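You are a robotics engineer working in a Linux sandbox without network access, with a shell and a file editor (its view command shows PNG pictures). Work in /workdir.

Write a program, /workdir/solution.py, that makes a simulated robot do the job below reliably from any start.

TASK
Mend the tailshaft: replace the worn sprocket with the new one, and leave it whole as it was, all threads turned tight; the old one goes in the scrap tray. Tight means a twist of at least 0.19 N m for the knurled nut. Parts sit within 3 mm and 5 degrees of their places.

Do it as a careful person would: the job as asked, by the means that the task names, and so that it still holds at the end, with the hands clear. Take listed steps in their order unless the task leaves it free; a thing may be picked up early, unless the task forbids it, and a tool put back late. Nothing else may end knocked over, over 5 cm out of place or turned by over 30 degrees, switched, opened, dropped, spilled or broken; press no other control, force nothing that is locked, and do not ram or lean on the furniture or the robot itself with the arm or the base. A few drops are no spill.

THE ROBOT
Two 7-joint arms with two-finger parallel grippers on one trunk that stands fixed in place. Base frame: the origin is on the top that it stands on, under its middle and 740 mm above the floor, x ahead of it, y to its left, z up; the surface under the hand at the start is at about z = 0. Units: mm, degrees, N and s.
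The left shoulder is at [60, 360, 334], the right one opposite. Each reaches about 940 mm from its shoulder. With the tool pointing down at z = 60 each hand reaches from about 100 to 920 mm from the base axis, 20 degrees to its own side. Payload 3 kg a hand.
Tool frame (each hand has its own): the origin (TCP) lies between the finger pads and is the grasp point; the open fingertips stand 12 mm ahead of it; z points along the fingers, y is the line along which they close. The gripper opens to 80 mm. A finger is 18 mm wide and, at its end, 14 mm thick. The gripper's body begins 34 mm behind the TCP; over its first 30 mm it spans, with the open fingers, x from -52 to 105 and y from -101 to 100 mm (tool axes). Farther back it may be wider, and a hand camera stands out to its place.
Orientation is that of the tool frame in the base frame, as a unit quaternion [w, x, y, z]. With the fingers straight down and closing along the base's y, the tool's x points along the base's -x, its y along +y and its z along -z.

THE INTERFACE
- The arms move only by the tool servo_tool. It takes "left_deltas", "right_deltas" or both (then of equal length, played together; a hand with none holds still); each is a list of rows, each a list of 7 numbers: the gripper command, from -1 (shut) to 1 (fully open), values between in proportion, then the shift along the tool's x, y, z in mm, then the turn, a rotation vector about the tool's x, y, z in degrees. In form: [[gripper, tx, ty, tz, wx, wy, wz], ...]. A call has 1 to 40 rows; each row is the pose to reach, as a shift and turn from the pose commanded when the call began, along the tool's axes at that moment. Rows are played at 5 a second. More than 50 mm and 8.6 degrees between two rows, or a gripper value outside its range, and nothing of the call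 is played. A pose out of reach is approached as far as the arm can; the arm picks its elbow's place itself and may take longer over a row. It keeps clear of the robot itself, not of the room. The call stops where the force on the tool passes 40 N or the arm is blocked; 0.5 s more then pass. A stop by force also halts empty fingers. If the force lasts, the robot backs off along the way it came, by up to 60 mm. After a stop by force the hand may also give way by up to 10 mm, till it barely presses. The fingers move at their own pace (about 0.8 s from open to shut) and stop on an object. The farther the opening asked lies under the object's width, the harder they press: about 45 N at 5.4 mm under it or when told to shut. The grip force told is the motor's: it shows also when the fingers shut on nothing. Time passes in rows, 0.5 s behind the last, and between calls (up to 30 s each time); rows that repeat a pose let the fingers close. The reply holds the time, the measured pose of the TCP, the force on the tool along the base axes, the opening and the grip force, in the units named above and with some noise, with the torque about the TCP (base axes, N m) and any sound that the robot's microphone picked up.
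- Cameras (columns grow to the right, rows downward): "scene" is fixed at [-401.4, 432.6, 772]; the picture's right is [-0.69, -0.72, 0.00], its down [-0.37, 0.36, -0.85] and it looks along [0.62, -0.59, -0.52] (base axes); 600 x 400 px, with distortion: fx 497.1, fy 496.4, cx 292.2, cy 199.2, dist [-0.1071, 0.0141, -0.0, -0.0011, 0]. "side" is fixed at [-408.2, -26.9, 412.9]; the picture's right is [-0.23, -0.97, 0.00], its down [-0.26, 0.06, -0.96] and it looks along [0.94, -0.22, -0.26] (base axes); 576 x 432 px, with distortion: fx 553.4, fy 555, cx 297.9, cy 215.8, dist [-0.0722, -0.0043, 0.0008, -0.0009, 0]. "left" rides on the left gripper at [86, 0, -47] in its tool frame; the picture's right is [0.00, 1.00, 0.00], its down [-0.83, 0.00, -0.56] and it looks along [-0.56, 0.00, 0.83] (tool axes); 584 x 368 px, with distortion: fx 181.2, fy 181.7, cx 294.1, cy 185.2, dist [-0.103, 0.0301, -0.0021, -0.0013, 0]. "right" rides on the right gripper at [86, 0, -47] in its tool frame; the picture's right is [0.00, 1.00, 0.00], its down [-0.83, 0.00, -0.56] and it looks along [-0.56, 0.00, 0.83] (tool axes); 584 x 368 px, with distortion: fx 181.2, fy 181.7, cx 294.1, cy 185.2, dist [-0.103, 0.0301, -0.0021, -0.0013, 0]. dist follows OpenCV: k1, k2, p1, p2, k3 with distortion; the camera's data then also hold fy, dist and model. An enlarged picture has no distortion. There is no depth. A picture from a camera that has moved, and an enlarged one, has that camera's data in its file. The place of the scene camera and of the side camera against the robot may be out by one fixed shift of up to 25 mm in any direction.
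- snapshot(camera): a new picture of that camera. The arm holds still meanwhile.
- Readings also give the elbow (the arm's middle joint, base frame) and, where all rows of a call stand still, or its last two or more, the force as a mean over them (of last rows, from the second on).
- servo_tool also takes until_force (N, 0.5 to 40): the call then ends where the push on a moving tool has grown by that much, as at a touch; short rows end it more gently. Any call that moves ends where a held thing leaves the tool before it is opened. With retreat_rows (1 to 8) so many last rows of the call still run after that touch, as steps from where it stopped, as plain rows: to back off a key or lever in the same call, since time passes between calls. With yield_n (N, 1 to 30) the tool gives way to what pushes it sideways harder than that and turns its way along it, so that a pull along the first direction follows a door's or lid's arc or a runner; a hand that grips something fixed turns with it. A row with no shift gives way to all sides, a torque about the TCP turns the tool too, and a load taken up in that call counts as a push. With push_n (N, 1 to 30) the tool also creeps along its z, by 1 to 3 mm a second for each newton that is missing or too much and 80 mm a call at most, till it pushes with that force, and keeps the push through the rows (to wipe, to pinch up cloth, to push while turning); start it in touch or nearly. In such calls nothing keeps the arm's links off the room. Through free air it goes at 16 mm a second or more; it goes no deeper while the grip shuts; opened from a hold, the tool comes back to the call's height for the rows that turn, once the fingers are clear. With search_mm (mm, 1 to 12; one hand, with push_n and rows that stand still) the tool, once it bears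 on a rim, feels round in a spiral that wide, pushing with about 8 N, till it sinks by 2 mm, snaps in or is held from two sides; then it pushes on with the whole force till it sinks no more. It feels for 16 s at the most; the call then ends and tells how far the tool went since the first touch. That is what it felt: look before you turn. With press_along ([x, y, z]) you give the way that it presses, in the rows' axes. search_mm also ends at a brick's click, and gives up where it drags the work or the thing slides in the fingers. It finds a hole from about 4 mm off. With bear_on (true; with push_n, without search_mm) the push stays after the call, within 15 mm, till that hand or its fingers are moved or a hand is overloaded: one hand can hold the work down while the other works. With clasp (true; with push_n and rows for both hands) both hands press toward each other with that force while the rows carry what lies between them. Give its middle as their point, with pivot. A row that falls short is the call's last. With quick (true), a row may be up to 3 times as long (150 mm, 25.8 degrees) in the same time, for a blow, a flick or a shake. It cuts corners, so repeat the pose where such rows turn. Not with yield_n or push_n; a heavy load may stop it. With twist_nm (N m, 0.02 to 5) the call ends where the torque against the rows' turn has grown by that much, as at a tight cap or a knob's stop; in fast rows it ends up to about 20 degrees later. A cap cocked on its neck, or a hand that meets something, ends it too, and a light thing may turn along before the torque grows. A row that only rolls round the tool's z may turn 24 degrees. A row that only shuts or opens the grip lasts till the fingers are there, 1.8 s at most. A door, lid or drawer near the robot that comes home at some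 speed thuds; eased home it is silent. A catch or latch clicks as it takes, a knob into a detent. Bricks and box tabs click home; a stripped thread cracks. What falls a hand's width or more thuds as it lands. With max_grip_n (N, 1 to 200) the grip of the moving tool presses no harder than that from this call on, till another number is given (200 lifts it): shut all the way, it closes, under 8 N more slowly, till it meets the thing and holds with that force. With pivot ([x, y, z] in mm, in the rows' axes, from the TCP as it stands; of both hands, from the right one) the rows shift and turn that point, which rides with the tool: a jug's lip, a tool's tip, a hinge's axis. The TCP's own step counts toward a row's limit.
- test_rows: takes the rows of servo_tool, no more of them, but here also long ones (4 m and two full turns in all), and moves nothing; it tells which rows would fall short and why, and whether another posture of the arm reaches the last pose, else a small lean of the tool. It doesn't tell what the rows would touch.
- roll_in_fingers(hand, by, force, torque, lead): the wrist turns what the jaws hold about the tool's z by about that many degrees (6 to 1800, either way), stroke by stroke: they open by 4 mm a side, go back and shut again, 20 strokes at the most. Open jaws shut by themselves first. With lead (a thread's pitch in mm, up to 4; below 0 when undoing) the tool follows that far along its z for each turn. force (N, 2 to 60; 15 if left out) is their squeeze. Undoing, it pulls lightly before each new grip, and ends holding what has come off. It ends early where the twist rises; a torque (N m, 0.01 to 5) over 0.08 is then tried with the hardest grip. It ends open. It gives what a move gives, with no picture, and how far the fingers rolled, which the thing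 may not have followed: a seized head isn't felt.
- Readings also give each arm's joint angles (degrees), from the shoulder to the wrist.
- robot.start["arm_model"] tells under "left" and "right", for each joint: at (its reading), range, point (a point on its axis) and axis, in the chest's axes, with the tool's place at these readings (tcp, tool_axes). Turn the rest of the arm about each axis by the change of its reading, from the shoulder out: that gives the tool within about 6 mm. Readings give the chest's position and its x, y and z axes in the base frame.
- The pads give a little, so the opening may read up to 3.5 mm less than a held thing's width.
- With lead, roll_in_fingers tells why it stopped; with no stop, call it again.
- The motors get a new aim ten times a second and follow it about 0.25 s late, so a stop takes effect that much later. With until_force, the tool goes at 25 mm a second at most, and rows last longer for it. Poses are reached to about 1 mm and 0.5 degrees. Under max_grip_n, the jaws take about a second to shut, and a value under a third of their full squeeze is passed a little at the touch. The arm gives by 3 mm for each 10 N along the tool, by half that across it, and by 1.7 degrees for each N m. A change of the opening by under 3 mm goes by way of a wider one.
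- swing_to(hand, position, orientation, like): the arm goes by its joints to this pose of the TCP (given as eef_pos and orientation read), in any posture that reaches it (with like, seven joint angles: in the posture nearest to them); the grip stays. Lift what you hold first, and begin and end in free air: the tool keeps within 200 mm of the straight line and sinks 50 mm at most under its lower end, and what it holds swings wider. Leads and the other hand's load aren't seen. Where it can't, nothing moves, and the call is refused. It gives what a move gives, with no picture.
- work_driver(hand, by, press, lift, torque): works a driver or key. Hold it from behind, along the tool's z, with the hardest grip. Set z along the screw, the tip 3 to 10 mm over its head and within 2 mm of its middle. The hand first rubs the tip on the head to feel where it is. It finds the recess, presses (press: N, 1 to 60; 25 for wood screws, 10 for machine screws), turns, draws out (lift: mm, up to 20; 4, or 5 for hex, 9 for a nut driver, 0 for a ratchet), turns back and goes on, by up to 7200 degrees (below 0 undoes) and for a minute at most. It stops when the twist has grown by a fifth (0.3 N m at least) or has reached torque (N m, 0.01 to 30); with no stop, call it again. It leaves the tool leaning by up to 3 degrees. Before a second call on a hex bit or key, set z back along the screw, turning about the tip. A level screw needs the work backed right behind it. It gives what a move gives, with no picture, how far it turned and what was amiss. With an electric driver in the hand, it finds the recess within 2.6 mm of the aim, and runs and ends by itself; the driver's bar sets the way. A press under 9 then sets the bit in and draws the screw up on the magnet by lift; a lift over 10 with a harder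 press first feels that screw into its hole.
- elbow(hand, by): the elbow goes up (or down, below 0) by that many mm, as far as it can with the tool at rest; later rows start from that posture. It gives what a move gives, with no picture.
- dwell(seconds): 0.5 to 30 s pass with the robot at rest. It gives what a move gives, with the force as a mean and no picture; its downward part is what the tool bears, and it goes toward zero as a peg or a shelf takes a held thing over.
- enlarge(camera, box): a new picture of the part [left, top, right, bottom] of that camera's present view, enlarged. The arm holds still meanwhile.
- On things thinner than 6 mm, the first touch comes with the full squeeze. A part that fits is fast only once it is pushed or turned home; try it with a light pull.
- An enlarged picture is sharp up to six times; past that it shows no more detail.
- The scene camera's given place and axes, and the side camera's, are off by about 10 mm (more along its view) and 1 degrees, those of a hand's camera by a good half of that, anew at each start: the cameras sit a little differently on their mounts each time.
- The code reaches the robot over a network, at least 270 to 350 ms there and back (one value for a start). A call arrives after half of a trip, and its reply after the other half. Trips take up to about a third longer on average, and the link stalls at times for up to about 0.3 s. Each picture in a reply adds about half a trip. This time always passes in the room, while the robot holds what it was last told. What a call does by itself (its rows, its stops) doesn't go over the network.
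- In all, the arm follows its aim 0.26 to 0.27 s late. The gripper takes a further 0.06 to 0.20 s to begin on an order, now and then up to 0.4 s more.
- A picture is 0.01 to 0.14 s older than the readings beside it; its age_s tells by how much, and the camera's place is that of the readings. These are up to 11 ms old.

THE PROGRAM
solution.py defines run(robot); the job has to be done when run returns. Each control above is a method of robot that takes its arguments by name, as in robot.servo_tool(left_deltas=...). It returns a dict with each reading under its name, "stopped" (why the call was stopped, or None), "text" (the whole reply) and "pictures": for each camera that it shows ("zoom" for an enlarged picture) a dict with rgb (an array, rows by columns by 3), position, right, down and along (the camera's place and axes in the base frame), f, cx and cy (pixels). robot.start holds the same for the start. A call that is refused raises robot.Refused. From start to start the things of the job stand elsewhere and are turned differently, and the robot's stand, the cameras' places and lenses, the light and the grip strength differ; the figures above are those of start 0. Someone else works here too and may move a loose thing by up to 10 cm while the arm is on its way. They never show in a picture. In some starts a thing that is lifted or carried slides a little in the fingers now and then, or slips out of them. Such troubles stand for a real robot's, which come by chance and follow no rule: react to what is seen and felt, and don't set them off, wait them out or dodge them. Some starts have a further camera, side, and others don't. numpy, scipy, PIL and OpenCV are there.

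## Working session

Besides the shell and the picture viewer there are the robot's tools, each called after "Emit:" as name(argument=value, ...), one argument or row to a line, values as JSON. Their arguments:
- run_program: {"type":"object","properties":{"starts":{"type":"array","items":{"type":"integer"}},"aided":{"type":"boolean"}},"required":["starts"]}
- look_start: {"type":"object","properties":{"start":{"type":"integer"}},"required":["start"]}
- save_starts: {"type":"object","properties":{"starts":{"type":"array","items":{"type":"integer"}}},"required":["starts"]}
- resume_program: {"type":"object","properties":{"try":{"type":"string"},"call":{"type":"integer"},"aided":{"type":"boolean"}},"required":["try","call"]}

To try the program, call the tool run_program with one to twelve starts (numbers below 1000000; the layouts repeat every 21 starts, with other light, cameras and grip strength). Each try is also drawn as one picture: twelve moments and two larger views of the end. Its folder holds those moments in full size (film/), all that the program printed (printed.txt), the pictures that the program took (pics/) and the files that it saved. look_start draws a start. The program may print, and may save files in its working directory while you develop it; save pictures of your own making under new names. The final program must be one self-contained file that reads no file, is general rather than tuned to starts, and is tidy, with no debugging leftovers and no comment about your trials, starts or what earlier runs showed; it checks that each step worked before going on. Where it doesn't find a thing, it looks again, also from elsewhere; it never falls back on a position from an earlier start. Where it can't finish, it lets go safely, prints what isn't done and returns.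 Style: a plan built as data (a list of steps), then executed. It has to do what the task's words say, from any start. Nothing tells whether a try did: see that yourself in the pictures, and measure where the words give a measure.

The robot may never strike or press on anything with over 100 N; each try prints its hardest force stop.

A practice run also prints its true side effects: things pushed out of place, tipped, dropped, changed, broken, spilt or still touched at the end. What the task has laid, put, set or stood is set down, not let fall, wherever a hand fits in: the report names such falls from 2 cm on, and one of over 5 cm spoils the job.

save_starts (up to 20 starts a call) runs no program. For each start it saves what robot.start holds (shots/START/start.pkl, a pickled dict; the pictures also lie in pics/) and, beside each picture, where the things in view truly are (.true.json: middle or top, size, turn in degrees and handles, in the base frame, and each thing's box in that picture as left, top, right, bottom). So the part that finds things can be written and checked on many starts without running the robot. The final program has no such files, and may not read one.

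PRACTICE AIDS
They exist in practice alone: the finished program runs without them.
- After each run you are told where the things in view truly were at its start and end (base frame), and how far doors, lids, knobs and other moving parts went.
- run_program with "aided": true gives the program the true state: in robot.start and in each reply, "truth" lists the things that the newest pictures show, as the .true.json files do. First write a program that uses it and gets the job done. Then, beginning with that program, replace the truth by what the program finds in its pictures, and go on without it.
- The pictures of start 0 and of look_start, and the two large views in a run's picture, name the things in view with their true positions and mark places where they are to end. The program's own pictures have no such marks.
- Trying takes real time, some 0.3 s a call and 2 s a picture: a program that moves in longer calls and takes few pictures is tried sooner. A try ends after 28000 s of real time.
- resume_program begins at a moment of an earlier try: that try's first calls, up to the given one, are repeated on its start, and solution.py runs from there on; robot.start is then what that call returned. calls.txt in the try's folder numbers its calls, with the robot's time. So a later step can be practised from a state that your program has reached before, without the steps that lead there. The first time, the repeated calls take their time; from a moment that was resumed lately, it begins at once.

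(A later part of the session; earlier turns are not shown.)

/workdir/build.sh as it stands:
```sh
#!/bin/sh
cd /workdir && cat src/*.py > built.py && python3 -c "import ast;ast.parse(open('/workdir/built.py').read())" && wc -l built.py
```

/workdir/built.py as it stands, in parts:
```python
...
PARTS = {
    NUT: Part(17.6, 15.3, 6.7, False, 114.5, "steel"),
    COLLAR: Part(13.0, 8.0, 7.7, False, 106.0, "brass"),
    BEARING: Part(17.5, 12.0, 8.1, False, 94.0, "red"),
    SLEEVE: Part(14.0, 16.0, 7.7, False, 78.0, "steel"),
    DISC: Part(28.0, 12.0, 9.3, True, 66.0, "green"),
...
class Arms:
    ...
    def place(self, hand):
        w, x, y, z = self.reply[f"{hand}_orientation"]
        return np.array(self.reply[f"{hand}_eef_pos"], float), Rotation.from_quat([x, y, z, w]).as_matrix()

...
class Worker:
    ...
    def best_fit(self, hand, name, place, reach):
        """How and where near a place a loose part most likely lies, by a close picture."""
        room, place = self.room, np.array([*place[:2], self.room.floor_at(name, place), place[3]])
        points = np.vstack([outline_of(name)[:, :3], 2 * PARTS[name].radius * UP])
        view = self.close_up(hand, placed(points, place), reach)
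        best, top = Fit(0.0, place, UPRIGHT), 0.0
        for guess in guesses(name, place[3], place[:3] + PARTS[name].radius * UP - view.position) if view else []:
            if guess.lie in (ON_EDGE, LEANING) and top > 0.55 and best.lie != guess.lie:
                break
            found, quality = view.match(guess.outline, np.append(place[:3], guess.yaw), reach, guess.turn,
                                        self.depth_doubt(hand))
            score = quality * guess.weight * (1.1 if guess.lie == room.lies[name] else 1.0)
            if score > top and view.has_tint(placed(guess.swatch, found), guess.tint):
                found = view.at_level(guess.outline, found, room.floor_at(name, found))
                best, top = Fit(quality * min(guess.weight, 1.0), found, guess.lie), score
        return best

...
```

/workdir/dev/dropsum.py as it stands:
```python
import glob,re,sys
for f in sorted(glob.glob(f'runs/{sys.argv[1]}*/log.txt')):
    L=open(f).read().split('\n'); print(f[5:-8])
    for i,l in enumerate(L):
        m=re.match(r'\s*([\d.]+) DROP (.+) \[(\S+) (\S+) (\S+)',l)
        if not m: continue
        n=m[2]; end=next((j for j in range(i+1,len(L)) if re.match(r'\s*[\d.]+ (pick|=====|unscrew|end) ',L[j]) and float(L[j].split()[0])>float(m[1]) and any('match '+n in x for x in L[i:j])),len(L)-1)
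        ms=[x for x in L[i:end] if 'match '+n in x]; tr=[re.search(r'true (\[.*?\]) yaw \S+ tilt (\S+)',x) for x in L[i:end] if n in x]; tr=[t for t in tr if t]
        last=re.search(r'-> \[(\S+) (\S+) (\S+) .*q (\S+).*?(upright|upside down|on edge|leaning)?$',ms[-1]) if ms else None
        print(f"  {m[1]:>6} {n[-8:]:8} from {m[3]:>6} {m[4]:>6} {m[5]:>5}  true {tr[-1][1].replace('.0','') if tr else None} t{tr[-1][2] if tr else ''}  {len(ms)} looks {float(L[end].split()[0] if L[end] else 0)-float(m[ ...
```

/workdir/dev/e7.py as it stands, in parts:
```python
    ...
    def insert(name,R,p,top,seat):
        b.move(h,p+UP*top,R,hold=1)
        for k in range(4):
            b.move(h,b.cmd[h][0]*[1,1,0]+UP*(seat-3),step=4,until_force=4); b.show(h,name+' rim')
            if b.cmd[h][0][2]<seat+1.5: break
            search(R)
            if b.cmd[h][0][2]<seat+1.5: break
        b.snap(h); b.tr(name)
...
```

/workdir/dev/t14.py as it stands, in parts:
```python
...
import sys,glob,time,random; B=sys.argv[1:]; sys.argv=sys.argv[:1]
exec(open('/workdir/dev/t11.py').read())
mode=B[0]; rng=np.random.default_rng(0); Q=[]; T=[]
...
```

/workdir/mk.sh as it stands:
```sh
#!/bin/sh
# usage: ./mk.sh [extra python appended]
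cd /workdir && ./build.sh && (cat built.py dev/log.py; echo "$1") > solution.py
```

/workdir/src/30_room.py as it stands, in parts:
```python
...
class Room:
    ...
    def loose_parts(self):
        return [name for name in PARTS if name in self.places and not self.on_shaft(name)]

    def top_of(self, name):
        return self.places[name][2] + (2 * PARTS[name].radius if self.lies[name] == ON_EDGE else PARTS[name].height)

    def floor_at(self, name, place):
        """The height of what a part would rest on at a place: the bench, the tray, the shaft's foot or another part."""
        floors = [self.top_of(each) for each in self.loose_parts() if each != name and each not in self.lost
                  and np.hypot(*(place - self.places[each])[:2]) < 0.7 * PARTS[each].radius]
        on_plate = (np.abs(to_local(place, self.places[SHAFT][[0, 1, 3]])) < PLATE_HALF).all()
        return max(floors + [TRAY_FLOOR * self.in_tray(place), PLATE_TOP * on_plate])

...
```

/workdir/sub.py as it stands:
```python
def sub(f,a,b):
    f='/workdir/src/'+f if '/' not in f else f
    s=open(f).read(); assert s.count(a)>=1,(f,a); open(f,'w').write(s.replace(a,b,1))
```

```bash
cd /workdir; python3 - <<'EOF'
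import sys
sys.path.insert(0,'/workdir')
from sub import sub
sub('30_room.py', '''    def floor_at(self, name, place):
        """The height of what a part would rest on at a place: the bench, the tray, the shaft's foot or another part."""
        floors = [self.top_of(each) for each in self.loose_parts() if each != name and each not in self.lost
                  and np.hypot(*(place - self.places[each])[:2]) < 0.7 * PARTS[each].radius]
''', '''    def parts_at(self, name, place, share=1.0):
        """The other loose parts that lie within a share of their radius from a place."""
        return [each for each in self.loose_parts()
                if each != name and np.hypot(*(place - self.places[each])[:2]) < share * PARTS[each].radius]

    def floor_at(self, name, place):
        """The height of what a part would rest on at a place: the bench, the tray, the shaft's foot or another part."""
        floors = [self.top_of(each) for each in self.parts_at(name, place, 0.7) if each not in self.lost]
''')
sub('70_worker.py', '''            score = quality * guess.weight * (1.1 if guess.lie == room.lies[name] else 1.0)
''', '''            if room.parts_at(name, found):
                quality *= 0.6  # the edges may be the other part's
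            score = quality * guess.weight * (1.1 if guess.lie == room.lies[name] else 1.0)
''')
EOF
./build.sh; cat dev/t14.py; cat dev/drops.py; cat dev/log.py; awk 'length>120' built.py
```

```text
2008 built.py
# offline: best_fit on logged close-ups. mode odd = truly tipped parts; cross = wrong names on true parts; junk = nothing there
import sys,glob,time,random; B=sys.argv[1:]; sys.argv=sys.argv[:1]
exec(open('/workdir/dev/t11.py').read())
mode=B[0]; rng=np.random.default_rng(0); Q=[]; T=[]
def loose(e): return [x for x in (e['truth'] or []) if x['name'] in PARTS and 'centre' in x and x['centre'][2]<30]
for f in B[2:]:
    L=load(f); m=None
    for i,e in enumerate(L['pics']):
        if e['pic']['f']<250 or not e['truth'] or 'screens' not in e: continue
        v=view_of(e); jobs=[]
        for x in loose(e):
            c=np.array(x['centre']); u=v.pixels(c[None])[0]; d=(c-v.position)@v.axes[:,2]; s=v.focus[0]/d
            if d<20 or s<1.8 or (u<25*s).any() or (u>v.size-25*s).any() or not v.unscreened(c[None]+[0,0,8])[0]: continue
            tilt=x.get('tilt',0); z=max(0,round(c[2]-(PARTS[x['name']].height/2 if tilt in(0,180) else PARTS[x['name']].radius if tilt==90 else 99))); z*=z>2
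            p0=np.array([*c[:2]+rng.uniform(-7,7,2),z,0])
            if mode=='odd' and (tilt not in(0,180) or z>5): jobs.append((x['name'],p0,x))
            if mode=='flat' and tilt in(0,180): jobs.append((x['name'],p0,x))
            if mode=='cross': jobs.append((rng.choice([n for n in PARTS if n!=x['name']]),p0,x))
        if mode=='junk' and e['matches']:
            n,p0,p,q,a=e['matches'][0]
            if n in PARTS and p0[2]<10 and a[0] in(14,18) and all(np.hypot(*(p0[:2]-x['centre'][:2]))>50 for x in loose(e)): jobs.append((n,p0,None))
        for n,p0,x in jobs:
            if rng.uniform()>float(B[1]): continue
            m=m or worker(L,e); m.room.floor_at=lambda n,p,z=p0[2]:z; at(m,e); m.close_up=lambda *a:v; t0=time.time(); fit=m.best_fit(e['hand'],n,p0,14); T.append(time.time()-t0); Q.append(fit.quality)
            d=np.hypot(*(fit.place[:2]-x['centre'][:2])) if x else 0
            if mode=='odd' or (fit.quality>0.3 if mode!='flat' else fit.quality<0.4 or fit.lie!=(UPSIDE_DOWN if n==NUT and x.get('tilt') else UPRIGHT)): print(f[7:-4],i,n,fit.lie,f'q {fit.quality:.2f} d {d:.1f} yaw {fit.place[3]:.0f} z {p0[2]:.0f}',x and (x['name'][-7:],x.get('tilt'),x['yaw']),fit.place[:2].round(),'dist',int(np.linalg.norm(v.position-p0[:3])),flush=True)
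print(mode,len(Q),np.percentile(Q,[0,10,50,90,100]).round(2).tolist(),'time',round(np.mean(T),1),round(max(T),1))
import random
RNG=random.Random(); DROPPED=set(); _carry=Worker.carry; _carry_out=Mender.carry_out
def _co(self,step):
    if not DROPPED: RNG.seed(int(abs(self.arms.robot.start['pictures']['left']['rgb'].astype(int).sum()))+SEED); DROPPED.add(0)
    STATE['step']=step.text; return _carry_out(self,step)
Mender.carry_out=_co
def _dropping_carry(self,stance):
    key=STATE['step']; h=stance.hand
    if key not in DROPPED:
        DROPPED.add(key)
        if RNG.random()<P_DROP.get(self.hold.name,P_DROP[0]):
            poses=self.planner.level_way(stance,self.balls(h)); poses=poses[:RNG.randint(0,len(poses))]
            while len(poses): self.arms.play(h,poses[:24]); poses=poses[24:]
            self.check_hold(); say('DROP',self.hold.name,f1(self.arms.pose(h)))
            self.arms.set_jaws(h,self.arms.width(h)+8); self.arms.stay(h,2)
            w=self.arms.reply[h+'_gripper_width']; self.arms.reply=dict(self.arms.reply,**{h+'_gripper_width':0.1}); self.check_hold()
    return _carry(self,stance)
Worker.carry=_dropping_carry


# ======== development logging (not part of the solution)
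import pickle, time, traceback
np.set_printoptions(precision=1,suppress=True,linewidth=200)
LOG=open('log.txt','w'); PICS=[]; STATE=dict(t=0,truth=None,cpu=time.process_time())
def say(*a): print(f"{STATE['t']:6.1f}",*a,file=LOG,flush=True)
def f1(x): return '['+' '.join(f'{v:.1f}' for v in np.ravel(x))+']'
_call=Arms.call
def _logged_call(self,method,**k):
    cpu=time.process_time()-STATE['cpu']
    try: r=_call(self,method,**k)
    except Refusal as e:
        say("  REFUSED",method,str(e)[:260],f1(k.get("like",[]))); raise
    finally: STATE['cpu']=time.process_time()
    STATE['t']=r.get('t',STATE['t']); STATE['n']=STATE.get('n',0)+1
    if r.get('truth'): STATE['truth']=r['truth']
    h=k.get('hand') or k.get('camera') or ('left' if 'left_deltas' in k else 'right' if 'right_deltas' in k else STATE.get('h','left')); STATE['h']=h
    opts={a:(b if not isinstance(b,list) else len(b)) for a,b in k.items() if a not in('hand','camera','position','orientation','like','press_along','box')}
    extra=''
    if method=='test_rows': extra=' '.join(l for l in r['text'].split('\n') if 'short' in l)[:150]
    elif method in('snapshot','enlarge'):
        p=r['pictures'].get('zoom') or r['pictures'][h]; PICS.append(dict(hand=h,pic=p,t=STATE['t'],truth=r.get('truth'),tool=self.place(h),width=self.width(h),joints={x:self.joints(x) for x in HANDS},matches=[])); extra=f'pic {len(PICS)-1}'
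    else:
        extra=f"{f1(self.pose(h))} w {self.width(h):.1f} F {f1(r[h+'_wrist_force'])}"
        if method=='swing_to': extra+=f' q {self.joints(h).round().astype(int).tolist()}'+(' WANTED '+f1(k['like']) if np.abs(self.joints(h)-k['like']).max()>6 else '')
        if method=='roll_in_fingers': extra+=f" rolled {r.get('fingers rolled')} q7 {self.joints(h)[6]:.0f}"
        odd=[l for l in r['text'].split('\n') if any(w in l for w in('sound','heard','out of reach','microphone'))]
        if odd: extra+=' !! '+' '.join(odd)[:160]
    say(f"  #{STATE['n']}",method,h[0],' '.join(f'{a.replace("left_","").replace("right_","")}={b}' for a,b in opts.items()),extra,('STOP '+r['stopped'][:170].replace('the force on the tool changed by as much as was asked; the commanded pose now lies on the row\'s line, as far along as the tool got','touch')) if r.get('stopped') else '',f'cpu {cpu:.1f}' if cpu>0.5 else '')
    return r
Arms.call=_logged_call
def true_of(name):
    name=NUT if name==SHAFT else name
    t=[x for x in (STATE['truth'] or []) if x['name']==name and 'centre' in x and not(name==DISC and abs(x['centre'][2]-32)<1 and x['centre'][2]>20)]
    return f"true {t[0]['centre']} yaw {t[0]['yaw']} tilt {t[0].get('tilt')}" if t else ''
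_outline=outline_of
def outline_of(name,*a):
    STATE['name']=name; return _outline(name,*a)
_match=View.match
def _logged_match(self,outline,place,*a,**k):
    p,q=_match(self,outline,place,*a,**k); n=STATE['name']
    if not STATE.get('quiet'): say('    match',n,'from',f1(place),'->',f1(p),f'q {q:.2f}',true_of(n))
    if PICS: PICS[-1]['matches'].append((n,place.copy(),p.copy(),q,a)); PICS[-1]['screens']=self.screens; PICS[-1]['campos']=self.position; PICS[-1]['camaxes']=self.axes
    return p,q
View.match=_logged_match
_sightings=sightings
def sightings(views,name,*a):
    r=_sightings(views,name,*a); say('    sightings',name,len(views),'views',[f'{f1(p)} {s:.2f}' for p,s in r[:3]],true_of(name)); return r
_fit_mount=fit_mount
def fit_mount(*a):
    r=_fit_mount(*a); say('    mount',np.round(r[0],2).tolist(),np.round(r[1],2).tolist(),f'miss {r[2]:.2f}'); return r
def _wrap(cls,name,show):
    f=getattr(cls,name)
    def g(self,*a,**k):
        say(name,show(self,*a,**k))
        try: return f(self,*a,**k)
        except Trouble as e: say('TROUBLE in',name,':',e); raise
    setattr(cls,name,g); return g
_wrap(Mender,'pick',lambda s,h,st:f'{h.name} {h.hand} tilt {h.grasp.tilt} w {h.grasp.width} pose {f1(st.pose)} cost {st.cost:.0f}')
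_wrap(Worker,'approach',lambda s,st:f'{st.hand} {f1(st.pose)} rise {st.rise:.0f} cost {st.cost:.0f}')
_best_fit=Worker.best_fit
def _logged_fit(self,hand,name,*a):
    STATE['quiet']=True
    try: r=_best_fit(self,hand,name,*a)
    finally: STATE['quiet']=False
    say('    match',name,'from',f1(a[0]),'->',f1(r.place),f'q {r.quality:.2f}',true_of(name),r.lie); return r
Worker.best_fit=_logged_fit
for _n in('set_down','search','confirm','slide_on','unscrew','start_nut','recover','feel_in','wriggle','calibrate','drag'): _wrap(Mender,_n,lambda s,*a:str(a))
_run=run
def run(robot):
    global PLAN
    def step(text,action):
        def g(m,*a):
            STATE['m']=m; say('=====',text); return action(m,*a)
        return g
    PLAN=[x._replace(action=step(x.text,x.action)) for x in (CUT(PLAN) if 'CUT' in globals() else PLAN)]
    try: _run(robot)
    except Exception: say(traceback.format_exc()); print(traceback.format_exc()[-600:])
    finally:
        m=STATE.get('m'); say('end',m and {k:f1(v) for k,v in m.room.places.items()},m and m.room.leaflet)
        for p in PICS: p['pic']=dict(p['pic'],rgb=cv2.imencode('.jpg',p['pic']['rgb'],[1,97])[1]) if globals().get('JPG') else p['pic']
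        pickle.dump(dict(pics=PICS,low=m and m.room.seen_low,mounts=m and m.mounts,places=m and m.room.places,leaflet=m and m.room.leaflet,start={h:robot.start['pictures'][h] for h in HANDS},start_joints={h:robot.start[h+'_joint angles'] for h in HANDS}),open('log.pkl','wb'))
_strays=strays
def strays(view,name,*a):
    r=_strays(view,name,*a); say('    sightings strays',name,[f1(p[:2]) for p in r],true_of(name)); return r
_wrap(Worker,'bear_out',lambda s,n,g:f'{n} {f1(g.place)} {g.lie} {g.quality:.2f}')
```

```bash
cd /workdir; ./mk.sh "JPG=1; SEED=0; P_DROP={0:0.5,NUT:1.0}"; cat dev/drops.py >> solution.py; python3 -c "import ast;ast.parse(open('solution.py').read())"
```

```text
2008 built.py
```

Emit:
run_program(
  starts=[0,1,2,5,7,9],
  aided=true,
)

```text
start 0: the program ran to its end; ended at 1671 s after 1078 calls; force stops 0; side effects: none; picture: runs/038_start0/film.png
truly, at the start (base frame, mm): guide disc middle [223.0, -202.0, 32.0], turned -45.0 degrees; new sprocket middle [289.0, -107.0, 14.0], turned -156.0 degrees; guide disc middle [223.0, -202.0, 72.0], turned -45.0 degrees; spacer sleeve middle [223.0, -202.0, 86.0], turned -45.0 degrees; shaft bearing middle [223.0, -202.0, 100.0], turned -45.0 degrees; thrust collar middle [223.0, -202.0, 110.0], turned -45.0 degrees; knurled nut middle [223.0, -202.0, 122.0], turned -45.0 degrees; worn sprocket middle [223.0, -202.0, 52.0], turned -45.0 degrees; scrap tray top [370.0, -308.0, 4.0], turned -46.0 degrees; leaflet middle [507.0, 10.0, 133.0], turned -62.0 degrees; scrap tray middle [370.0, -308.0, 15.0], turned -46.0 degrees
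truly, at the end (base frame, mm): 
Trying again, as the knurled nut has left the fingers.
Trying again, as the knurled nut did not get there.
Trying again, as the knurled nut did not get there.
Trying again, as the knurled nut did not get there.
Trying again, as the knurled nut did not get there.
Trying again, as the knurled nut has left the fingers.
Stopped, as the knurled nut did not get there. Not done: take the knurled nut off; take the thrust collar off; take the shaft bearing off; take the spacer sleeve off; take the guide disc off; lay the worn sprocket in the scrap tray; put the new sprocket on; put the guide disc on; put the spacer sleeve on; put the shaft bearing on; put the thrust collar on; put the knurled nut on; tighten the knurled nut; see that the worn sprocket still lies in the scrap tray.

start 1: the program ran to its end; ended at 849 s after 378 calls; force stops 0; side effects: ts nut was dropped, not set down; ts sprocket was dropped, not set down; picture: runs/038_start1/film.png
truly, at the start (base frame, mm): guide disc middle [215.0, 0.0, 32.0], turned -90.0 degrees; new sprocket middle [327.0, 212.0, 14.0], turned -127.0 degrees; guide disc middle [215.0, 0.0, 72.0], turned -90.0 degrees; spacer sleeve middle [215.0, 0.0, 86.0], turned -90.0 degrees; shaft bearing middle [215.0, 0.0, 100.0], turned -90.0 degrees; thrust collar middle [215.0, 0.0, 110.0], turned -90.0 degrees; knurled nut middle [215.0, 0.0, 122.0], turned -90.0 degrees; worn sprocket middle [215.0, 0.0, 52.0], turned -90.0 degrees; scrap tray top [220.0, -212.0, 4.0], turned -101.0 degrees; leaflet middle [555.0, 98.0, 133.0], turned -73.0 degrees; scrap tray middle [220.0, -212.0, 15.0], turned -101.0 degrees
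truly, at the end (base frame, mm): guide disc middle [215.0, 0.0, 32.0], turned -91.0 degrees; new sprocket middle [215.0, 0.0, 52.0], turned 0.0 degrees; guide disc middle [215.0, 0.0, 72.0], turned -90.0 degrees; spacer sleeve middle [215.0, 0.0, 86.0], turned -50.0 degrees; shaft bearing middle [215.0, 0.0, 100.0], turned -52.0 degrees; thrust collar middle [215.0, 0.0, 110.0], turned -66.0 degrees; knurled nut middle [215.0, 0.0, 122.0], turned 149.0 degrees; worn sprocket middle [218.0, -236.0, 18.0], turned -59.0 degrees; scrap tray top [220.0, -212.0, 4.0], turned -101.0 degrees
Trying again, as the knurled nut has left the fingers.
Trying again, as the thrust collar has left the fingers.
Trying again, as the spacer sleeve has left the fingers.
Trying again, as the new sprocket has left the fingers.
Trying again, as the guide disc has left the fingers.
Trying again, as the spacer sleeve has left the fingers.
Trying again, as the shaft bearing has left the fingers.
Trying again, as the knurled nut has left the fingers.
The tailshaft is mended.

start 2: the program ran to its end; ended at 1923 s after 946 calls; force stops 2, the hardest at 40 N; side effects: none; picture: runs/038_start2/film.png
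truly, at the start (base frame, mm): guide disc middle [152.0, -131.0, 32.0], turned -45.0 degrees; new sprocket middle [41.0, -189.0, 14.0], turned 33.0 degrees; guide disc middle [152.0, -131.0, 72.0], turned -45.0 degrees; spacer sleeve middle [152.0, -131.0, 86.0], turned -45.0 degrees; shaft bearing middle [152.0, -131.0, 100.0], turned -45.0 degrees; thrust collar middle [152.0, -131.0, 110.0], turned -45.0 degrees; knurled nut middle [152.0, -131.0, 122.0], turned -45.0 degrees; worn sprocket middle [152.0, -131.0, 52.0], turned -45.0 degrees; scrap tray top [260.0, -276.0, 4.0], turned -61.0 degrees; leaflet middle [446.0, -17.0, 133.0], turned -25.0 degrees
truly, at the end (base frame, mm): guide disc middle [152.0, -131.0, 32.0], turned -45.0 degrees; new sprocket middle [152.0, -131.0, 52.0], turned 135.0 degrees; guide disc middle [152.0, -131.0, 72.0], turned -135.0 degrees; spacer sleeve middle [151.0, -131.0, 86.0], turned 170.0 degrees; shaft bearing middle [152.0, -131.0, 100.0], turned -45.0 degrees; thrust collar middle [152.0, -131.0, 110.0], turned -130.0 degrees; knurled nut middle [152.0, -131.0, 122.0], turned 150.0 degrees; worn sprocket middle [255.0, -277.0, 18.0], turned -54.0 degrees; scrap tray top [259.0, -282.0, 4.0], turned -62.0 degrees
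Trying again, as the knurled nut has left the fingers.
Trying again, as the guide disc has left the fingers.
Trying again, as the spacer sleeve has left the fingers.
Trying again, as there is no room to take the spacer sleeve.
Trying again, as there is no room to take the spacer sleeve.
Trying again, as the knurled nut has left the fingers.
Trying again, as the knurled nut did not get there.
Trying again, as the knurled nut did not get there.
Trying again, as the knurled nut did not get there.
Trying again, as the knurled nut did not get there.
The tailshaft is mended.

start 5: the program ran to its end; ended at 780 s after 364 calls; force stops 0; side effects: none; picture: runs/038_start5/film.png
truly, at the start (base frame, mm): guide disc middle [215.0, -100.0, 32.0], turned -90.0 degrees; new sprocket middle [200.0, 51.0, 14.0], turned -117.0 degrees; guide disc middle [215.0, -100.0, 72.0], turned -90.0 degrees; spacer sleeve middle [215.0, -100.0, 86.0], turned -90.0 degrees; shaft bearing middle [215.0, -100.0, 100.0], turned -90.0 degrees; thrust collar middle [215.0, -100.0, 110.0], turned -90.0 degrees; knurled nut middle [215.0, -100.0, 122.0], turned -90.0 degrees; worn sprocket middle [215.0, -100.0, 52.0], turned -90.0 degrees; scrap tray top [276.0, -343.0, 4.0], turned -110.0 degrees; leaflet middle [548.0, -15.0, 133.0], turned -92.0 degrees; scrap tray middle [276.0, -343.0, 15.0], turned -110.0 degrees
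truly, at the end (base frame, mm): guide disc middle [215.0, -100.0, 32.0], turned -90.0 degrees; new sprocket middle [215.0, -100.0, 52.0], turned -178.0 degrees; guide disc middle [215.0, -100.0, 72.0], turned -91.0 degrees; spacer sleeve middle [215.0, -100.0, 86.0], turned -73.0 degrees; shaft bearing middle [215.0, -100.0, 100.0], turned -106.0 degrees; thrust collar middle [215.0, -100.0, 110.0], turned -16.0 degrees; knurled nut middle [215.0, -100.0, 122.0], turned -134.0 degrees; worn sprocket middle [278.0, -344.0, 18.0], turned -151.0 degrees; scrap tray top [276.0, -343.0, 4.0], turned -110.0 degrees
Trying again, as the knurled nut has left the fingers.
Trying again, as the shaft bearing has left the fingers.
Trying again, as the spacer sleeve has left the fingers.
Trying again, as the guide disc has left the fingers.
Trying again, as the worn sprocket has left the fingers.
Trying again, as the new sprocket has left the fingers.
Trying again, as the guide disc has left the fingers.
Trying again, as the thrust collar has left the fingers.
Trying again, as the knurled nut has left the fingers.
The tailshaft is mended.

start 7: the program ran to its end; ended at 896 s after 408 calls; force stops 0; side effects: none; picture: runs/038_start7/film.png
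truly, at the start (base frame, mm): guide disc middle [215.0, 100.0, 32.0], turned -90.0 degrees; new sprocket middle [107.0, 202.0, 14.0], turned -5.0 degrees; guide disc middle [215.0, 100.0, 72.0], turned -90.0 degrees; spacer sleeve middle [215.0, 100.0, 86.0], turned -90.0 degrees; shaft bearing middle [215.0, 100.0, 100.0], turned -90.0 degrees; thrust collar middle [215.0, 100.0, 110.0], turned -90.0 degrees; knurled nut middle [215.0, 100.0, 122.0], turned -90.0 degrees; worn sprocket middle [215.0, 100.0, 52.0], turned -90.0 degrees; scrap tray top [207.0, -126.0, 4.0], turned -57.0 degrees; leaflet middle [605.0, 53.0, 133.0], turned -79.0 degrees
truly, at the end (base frame, mm): guide disc middle [215.0, 100.0, 32.0], turned -90.0 degrees; new sprocket middle [215.0, 100.0, 52.0], turned 0.0 degrees; guide disc middle [215.0, 100.0, 72.0], turned 180.0 degrees; spacer sleeve middle [215.0, 100.0, 86.0], turned -57.0 degrees; shaft bearing middle [215.0, 101.0, 100.0], turned -32.0 degrees; thrust collar middle [215.0, 100.0, 110.0], turned -114.0 degrees; knurled nut middle [215.0, 100.0, 122.0], turned 36.0 degrees; worn sprocket middle [211.0, -125.0, 18.0], turned -104.0 degrees; scrap tray top [207.0, -126.0, 4.0], turned -57.0 degrees
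Trying again, as the knurled nut has left the fingers.
Trying again, as the thrust collar has left the fingers.
Trying again, as the guide disc has left the fingers.
Trying again, as the guide disc has left the fingers.
Trying again, as the guide disc has left the fingers.
Trying again, as the shaft bearing has left the fingers.
Trying again, as the shaft bearing has left the fingers.
Trying again, as the knurled nut has left the fingers.
The tailshaft is mended.

start 9: the program ran to its end; ended at 1223 s after 568 calls; force stops 0; side effects: none; picture: runs/038_start9/film.png
truly, at the start (base frame, mm): guide disc middle [131.0, 11.0, 32.0], turned 45.0 degrees; new sprocket middle [36.0, -161.0, 14.0], turned -75.0 degrees; guide disc middle [131.0, 11.0, 72.0], turned 45.0 degrees; spacer sleeve middle [131.0, 11.0, 86.0], turned 45.0 degrees; shaft bearing middle [131.0, 11.0, 100.0], turned 45.0 degrees; thrust collar middle [131.0, 11.0, 110.0], turned 45.0 degrees; knurled nut middle [131.0, 11.0, 122.0], turned 45.0 degrees; worn sprocket middle [131.0, 11.0, 52.0], turned 45.0 degrees; scrap tray top [303.0, 79.0, 4.0], turned 81.0 degrees
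truly, at the end (base frame, mm): guide disc middle [131.0, 11.0, 32.0], turned 45.0 degrees; new sprocket middle [131.0, 10.0, 52.0], turned 45.0 degrees; guide disc middle [131.0, 11.0, 72.0], turned 135.0 degrees; spacer sleeve middle [131.0, 11.0, 86.0], turned 28.0 degrees; shaft bearing middle [130.0, 11.0, 100.0], turned 19.0 degrees; thrust collar middle [131.0, 11.0, 110.0], turned 106.0 degrees; knurled nut middle [131.0, 11.0, 122.0], turned -78.0 degrees; worn sprocket middle [303.0, 81.0, 18.0], turned -75.0 degrees; scrap tray top [303.0, 79.0, 4.0], turned 81.0 degrees
Trying again, as the knurled nut has left the fingers.
Trying again, as the shaft bearing has left the fingers.
Trying again, as the guide disc has left the fingers.
Trying again, as the new sprocket has left the fingers.
Trying again, as the guide disc did not get there.
Trying again, as the knurled nut has left the fingers.
The tailshaft is mended.
```

```bash
cd /workdir; for s in 0 1 2 5 7 9; do cp runs/038_start$s/log.pkl data/k/038_start$s.pkl; done; cat dev/lg.sh; python3 dev/dropsum.py 038; grep -n "DROP" runs/038_start0/log.txt; grep -nE "match|DROP|TROUBLE|pick|search|bear_out|drag|confirm|set_down" runs/038_start0/log.txt | sed -n 10,75p | cut -c1-210
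```

```text
#!/bin/sh
# usage: dev/lg.sh rundir [from to]   compact log;  no range: only the notable lines
f=/workdir/runs/$1/log.txt
if [ -n "$2" ]; then awk -v a=$2 -v b=$3 '{t=$1+0; if (t>=a && t<=b) print}' $f | grep -v "test_rows . deltas=[0-9]* *$" | sed 's/servo_tool/sv/; s/deltas=/n/; s/stopped in row/row/; s/([a-z]* hand)//; s/  */ /g' | cut -c1-${W:-190}
else grep -E "=====|TROUBLE|REFUSED s[ev]|!!|Trace|Error|search \(|wriggle|short|calibrate|confirm|force on the tool passed|blocked|left the" $f | sed 's/servo_tool/sv/; s/deltas=/n/; s/  */ /g; s/===== //' | cut -c1-${W:-170} | awk '/^ ?[0-9.]+ (take|put|lay|find|measure|tighten|see) /{printf "%s:%s ", int($1), substr($2,1,1) substr($4,1,2) substr($5,1,3); next} {print ""; print}' | grep -v '^$'; echo; fi
038_start0
   152.7 rled nut from  265.7 -192.5 159.8  true [321, -168, 8] t180  1 looks 5s -> ('318.6', '-167.0', '0.0', '0.61', 'upside down')
038_start1
   147.4 rled nut from  293.8  -39.2 146.0  true [294, -39, 8] t0  1 looks 4s -> ('294.7', '-39.0', '0.0', '0.54', 'upright')
   172.5 t collar from  349.6  -92.8  65.6  true [351, -93, 4] t0  1 looks 6s -> ('351.0', '-93.8', '0.0', '0.79', 'upright')
   232.8 r sleeve from  234.2    7.2 274.0  true [422, 88, 8] t180  6 looks 4s -> ('420.5', '87.8', '0.0', '0.70', 'upright')
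   381.4 sprocket from  218.3    0.2 167.2  true [215, 0, 52] t0  3 looks 6s -> ('214.8', '1.9', '130.0', '0.09', None)
   446.5 ide disc from  384.9 -180.4  56.0  true [381, -180, 6] t0  1 looks 6s -> ('381.1', '-180.5', '0.0', '0.78', 'upright')
   498.9 r sleeve from  382.6   71.5  88.5  true [384, 71, 8] t180  1 looks 5s -> ('384.2', '70.0', '0.0', '0.54', 'upright')
   546.5  bearing from  359.8   -0.8  94.2  true [360, -1, 6] t0  1 looks 4s -> ('360.6', '-1.6', '0.0', '0.53', 'upright')
   629.7 rled nut from  265.8  -25.3 159.3  true [444, 68, 8] t0  3 looks 15s -> ('444.8', '67.3', '0.0', '0.47', 'upright')
038_start2
   152.5 rled nut from  328.6 -189.4  77.7  true [328, -190, 8] t0  1 looks 5s -> ('327.4', '-190.6', '0.0', '0.53', 'upright')
   485.3 ide disc from  229.9 -122.8 162.4  true [227, -119, 10] t9  1 looks 4s -> ('226.5', '-119.6', '0.0', '0.66', 'upright')
   573.5 r sleeve from  189.9 -125.9 160.5  true [300, -141, 8] t0  6 looks 16s -> ('227.1', '-3.0', '0.0', '0.23', 'on edge')
   752.3 rled nut from  228.2 -156.4 151.9  true [218, -157, 9] t7  25 looks 253s -> ('217.6', '-158.9', '0.0', '0.55', 'upright')
038_start5
   150.0 rled nut from  357.0  -32.0  80.2  true [357, -32, 8] t0  1 looks 5s -> ('357.1', '-31.9', '0.0', '0.53', 'upright')
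   198.8  bearing from  329.3   47.4  66.6  true [341, 51, 6] t0  1 looks 6s -> ('341.3', '50.0', '0.0', '0.59', 'upright')
   226.7 r sleeve from  246.9   73.2 114.7  true [244, 74, 8] t0  1 looks 4s -> ('245.0', '72.8', '0.0', '0.59', 'upright')
   250.9 ide disc from  241.9    3.8 162.4  true [255, -11, 6] t0  1 looks 4s -> ('255.2', '-11.1', '0.0', '0.77', 'upright')
   276.4 sprocket from  259.5   30.4 149.6  true [347, 120, 14] t180  1 looks 7s -> ('347.3', '119.1', '0.0', '0.56', 'upright')
   346.0 sprocket from  202.9   54.3  60.7  true [202, 51, 14] t0  1 looks 6s -> ('202.0', '50.8', '0.0', '0.62', 'upright')
   397.7 ide disc from  256.4  -14.4  75.7  true [254, -16, 6] t0  1 looks 5s -> ('254.6', '-16.3', '0.0', '0.78', 'upright')
   519.4 t collar from  378.2 -159.9  53.3  true [379, -161, 4] t0  1 looks 7s -> ('379.3', '-160.5', '0.0', '0.82', 'upright')
   566.8 rled nut from  277.2  -70.9 154.3  true [276, -71, 8] t0  1 looks 4s -> ('276.5', '-70.7', '0.0', '0.61', 'upright')
038_start7
   148.7 rled nut from  299.4   58.7 140.9  true [298, 58, 8] t0  1 looks 4s -> ('297.2', '57.3', '0.0', '0.52', 'upright')
   168.9 t collar from  293.8  152.8 134.6  true [294, 152, 4] t0  1 looks 4s -> ('293.0', '151.2', '0.0', '0.69', 'upright')
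   255.4 ide disc from  310.6   -0.1 131.8  true [310, -1, 6] t0  1 looks 4s -> ('309.5', '-1.9', '0.0', '0.79', 'upright')
   455.4 ide disc from  246.4   67.7 162.0  true [299, 2, 6] t180  1 looks 7s -> ('299.0', '2.2', '0.0', '0.79', 'upright')
   590.9  bearing from  233.8   90.6 160.4  true [349, 107, 6] t180  4 looks 6s -> ('347.4', '107.9', '0.0', '0.67', 'upright')
   680.0 rled nut from  270.3   68.9 119.3  true [271, 69, 8] t0  4 looks 17s -> ('270.9', '67.7', '0.0', '0.53', 'upright')
038_start9
   188.8 rled nut from  240.6  180.3  98.5  true [241, 181, 8] t0  4 looks 23s -> ('241.5', '182.0', '0.0', '0.50', 'upright')
   263.7  bearing from  335.3  182.2  84.5  true [335, 185, 6] t0  1 looks 5s -> ('336.5', '186.5', '0.0', '0.54', 'upright')
   325.8 ide disc from  234.9  209.0 127.1  true [228, 212, 15] t20  1 looks 4s -> ('228.0', '214.7', '0.0', '0.54', 'upright')
   441.4 sprocket from   35.7 -159.3  73.4  true [36, -160, 14] t0  1 looks 7s -> ('36.2', '-159.0', '0.0', '0.56', 'upright')
  1004.0 rled nut from  181.7   90.3 148.4  true [182, 90, 8] t0  5 looks 18s -> ('182.5', '91.3', '0.0', '0.65', 'upright')
96: 152.7 DROP knurled nut [265.7 -192.5 159.8 143.5 -0.3]
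96: 152.7 DROP knurled nut [265.7 -192.5 159.8 143.5 -0.3]
99: 156.1 TROUBLE in approach : the knurled nut has left the fingers
100: 156.1 TROUBLE in set_down : the knurled nut has left the fingers
104: 157.3 search ('knurled nut',)
109: 157.3     match knurled nut from [315.0 -165.0 0.0 0.0] -> [318.6 -167.0 0.0 0.0] q 0.61 true [321.0, -168.0, 8.0] yaw 143.0 tilt 180 upside down
110: 157.3 pick knurled nut left tilt 0 w 35.2 pose [318.6 -167.0 13.6 160.0 0.0] cost 17
116: 161.8     match knurled nut from [318.6 -167.0 0.0 0.0] -> [319.1 -167.0 0.0 0.0] q 0.57 true [321.0, -168.0, 8.0] yaw 143.0 tilt 180 upside down
120: 169.6 set_down ('bench',)
128: 180.5 confirm ('knurled nut',)
130: 180.5     match knurled nut from [420.0 -180.0 0.0 20.0] -> [419.4 -180.0 0.0 20.0] q 0.57 true [421.0, -180.0, 8.0] yaw 164.0 tilt 180 upside down
131: 180.5 pick knurled nut left tilt 0 w 35.2 pose [419.4 -180.0 13.6 180.0 0.0] cost 6
137: 183.8     match knurled nut from [419.4 -180.0 0.0 20.0] -> [419.4 -179.8 0.0 20.0] q 0.58 true [421.0, -180.0, 8.0] yaw 164.0 tilt 180 upside down
141: 191.6 set_down ('bench',)
149: 201.2 confirm ('knurled nut',)
151: 201.2     match knurled nut from [420.0 -180.0 0.0 20.0] -> [421.2 -179.8 0.0 20.0] q 0.57 true [423.0, -180.0, 8.0] yaw 164.0 tilt 180 upside down
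152: 201.2 pick knurled nut left tilt 0 w 35.2 pose [421.2 -179.8 13.6 175.0 0.0] cost 6
158: 204.4     match knurled nut from [421.2 -179.8 0.0 20.0] -> [421.2 -179.8 0.0 20.0] q 0.58 true [423.0, -180.0, 8.0] yaw 164.0 tilt 180 upside down
162: 212.2 set_down ('bench',)
170: 222.1 confirm ('knurled nut',)
172: 222.1     match knurled nut from [420.0 -180.0 0.0 25.0] -> [420.5 -178.8 0.0 25.0] q 0.58 true [422.0, -179.0, 8.0] yaw 169.0 tilt 180 upside down
173: 222.1 pick knurled nut left tilt 0 w 35.2 pose [420.5 -178.8 13.6 195.0 0.0] cost 6
179: 225.5     match knurled nut from [420.5 -178.8 0.0 25.0] -> [420.2 -179.2 0.0 25.0] q 0.59 true [422.0, -179.0, 8.0] yaw 169.0 tilt 180 upside down
183: 233.3 set_down ('bench',)
191: 243.1 confirm ('knurled nut',)
193: 243.1     match knurled nut from [420.0 -180.0 0.0 25.0] -> [421.4 -179.0 0.0 25.0] q 0.60 true [423.0, -179.0, 8.0] yaw 169.0 tilt 180 upside down
194: 243.1 pick knurled nut left tilt 0 w 35.2 pose [421.4 -179.0 13.6 195.0 0.0] cost 4
200: 246.3     match knurled nut from [421.4 -179.0 0.0 25.0] -> [421.4 -179.0 0.0 25.0] q 0.61 true [423.0, -179.0, 8.0] yaw 169.0 tilt 180 upside down
204: 254.1 set_down ('bench',)
212: 263.7 confirm ('knurled nut',)
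214: 263.7     match knurled nut from [420.0 -180.0 0.0 25.0] -> [418.7 -180.5 0.0 25.0] q 0.59 true [421.0, -180.0, 8.0] yaw 169.0 tilt 180 upside down
215: 263.7 pick knurled nut left tilt 0 w 35.2 pose [418.7 -180.5 13.6 200.0 0.0] cost 5
221: 267.0     match knurled nut from [418.7 -180.5 0.0 25.0] -> [419.2 -180.3 0.0 25.0] q 0.61 true [421.0, -180.0, 8.0] yaw 169.0 tilt 180 upside down
225: 274.9 set_down ('bench',)
233: 284.6 confirm ('knurled nut',)
235: 284.6     match knurled nut from [420.0 -180.0 0.0 20.0] -> [419.9 -179.3 0.0 20.0] q 0.60 true [422.0, -179.0, 8.0] yaw 165.0 tilt 180 upside down
236: 284.6 pick knurled nut left tilt 0 w 35.2 pose [419.9 -179.3 13.6 195.0 0.0] cost 5
242: 288.0     match knurled nut from [419.9 -179.3 0.0 20.0] -> [419.5 -179.2 0.0 20.0] q 0.61 true [422.0, -179.0, 8.0] yaw 165.0 tilt 180 upside down
246: 295.8 set_down ('bench',)
254: 305.5 confirm ('knurled nut',)
256: 305.5     match knurled nut from [420.0 -180.0 0.0 20.0] -> [419.3 -179.5 0.0 20.0] q 0.60 true [422.0, -180.0, 8.0] yaw 165.0 tilt 180 upside down
257: 305.5 pick knurled nut left tilt 0 w 35.2 pose [419.3 -179.5 13.6 200.0 0.0] cost 5
263: 308.8     match knurled nut from [419.3 -179.5 0.0 20.0] -> [419.4 -179.5 0.0 20.0] q 0.61 true [422.0, -180.0, 8.0] yaw 165.0 tilt 180 upside down
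267: 316.5 set_down ('bench',)
275: 326.8 confirm ('knurled nut',)
277: 326.8     match knurled nut from [420.0 -180.0 0.0 15.0] -> [421.1 -179.8 0.0 15.0] q 0.61 true [423.0, -180.0, 8.0] yaw 160.0 tilt 180 upside down
278: 326.8 pick knurled nut left tilt 0 w 35.2 pose [421.1 -179.8 13.6 195.0 0.0] cost 5
284: 330.1     match knurled nut from [421.1 -179.8 0.0 15.0] -> [421.0 -179.8 0.0 15.0] q 0.60 true [423.0, -180.0, 8.0] yaw 160.0 tilt 180 upside down
288: 337.9 set_down ('bench',)
296: 347.7 confirm ('knurled nut',)
298: 347.7     match knurled nut from [420.0 -180.0 0.0 15.0] -> [420.1 -179.0 0.0 15.0] q 0.61 true [422.0, -179.0, 8.0] yaw 160.0 tilt 180 upside down
299: 347.7 pick knurled nut left tilt 0 w 35.2 pose [420.1 -179.0 13.6 195.0 0.0] cost 5
305: 351.0     match knurled nut from [420.1 -179.0 0.0 15.0] -> [420.1 -178.8 0.0 15.0] q 0.61 true [422.0, -179.0, 8.0] yaw 160.0 tilt 180 upside down
309: 358.8 set_down ('bench',)
317: 368.7 confirm ('knurled nut',)
319: 368.7     match knurled nut from [420.0 -180.0 0.0 15.0] -> [420.1 -179.8 0.0 15.0] q 0.61 true [422.0, -180.0, 8.0] yaw 160.0 tilt 180 upside down
320: 368.7 pick knurled nut left tilt 0 w 35.2 pose [420.1 -179.8 13.6 195.0 0.0] cost 5
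326: 372.0     match knurled nut from [420.1 -179.8 0.0 15.0] -> [420.1 -179.7 0.0 15.0] q 0.61 true [422.0, -180.0, 8.0] yaw 160.0 tilt 180 upside down
330: 379.5 set_down ('bench',)
338: 389.4 confirm ('knurled nut',)
340: 389.4     match knurled nut from [420.0 -180.0 0.0 15.0] -> [419.5 -180.3 0.0 15.0] q 0.60 true [421.0, -180.0, 8.0] yaw 159.0 tilt 180 upside down
341: 389.4 pick knurled nut left tilt 0 w 35.2 pose [419.5 -180.3 13.6 200.0 0.0] cost 5
347: 392.7     match knurled nut from [419.5 -180.3 0.0 15.0] -> [419.6 -180.2 0.0 15.0] q 0.61 true [421.0, -180.0, 8.0] yaw 159.0 tilt 180 upside down
354: 402.8 set_down ('bench',)
362: 412.9 confirm ('knurled nut',)
364: 412.9     match knurled nut from [420.0 -180.0 0.0 10.0] -> [420.7 -180.3 0.0 10.0] q 0.59 true [423.0, -180.0, 8.0] yaw 154.0 tilt 180 upside down
365: 412.9 pick knurled nut left tilt 0 w 35.2 pose [420.7 -180.3 13.6 195.0 0.0] cost 5
```

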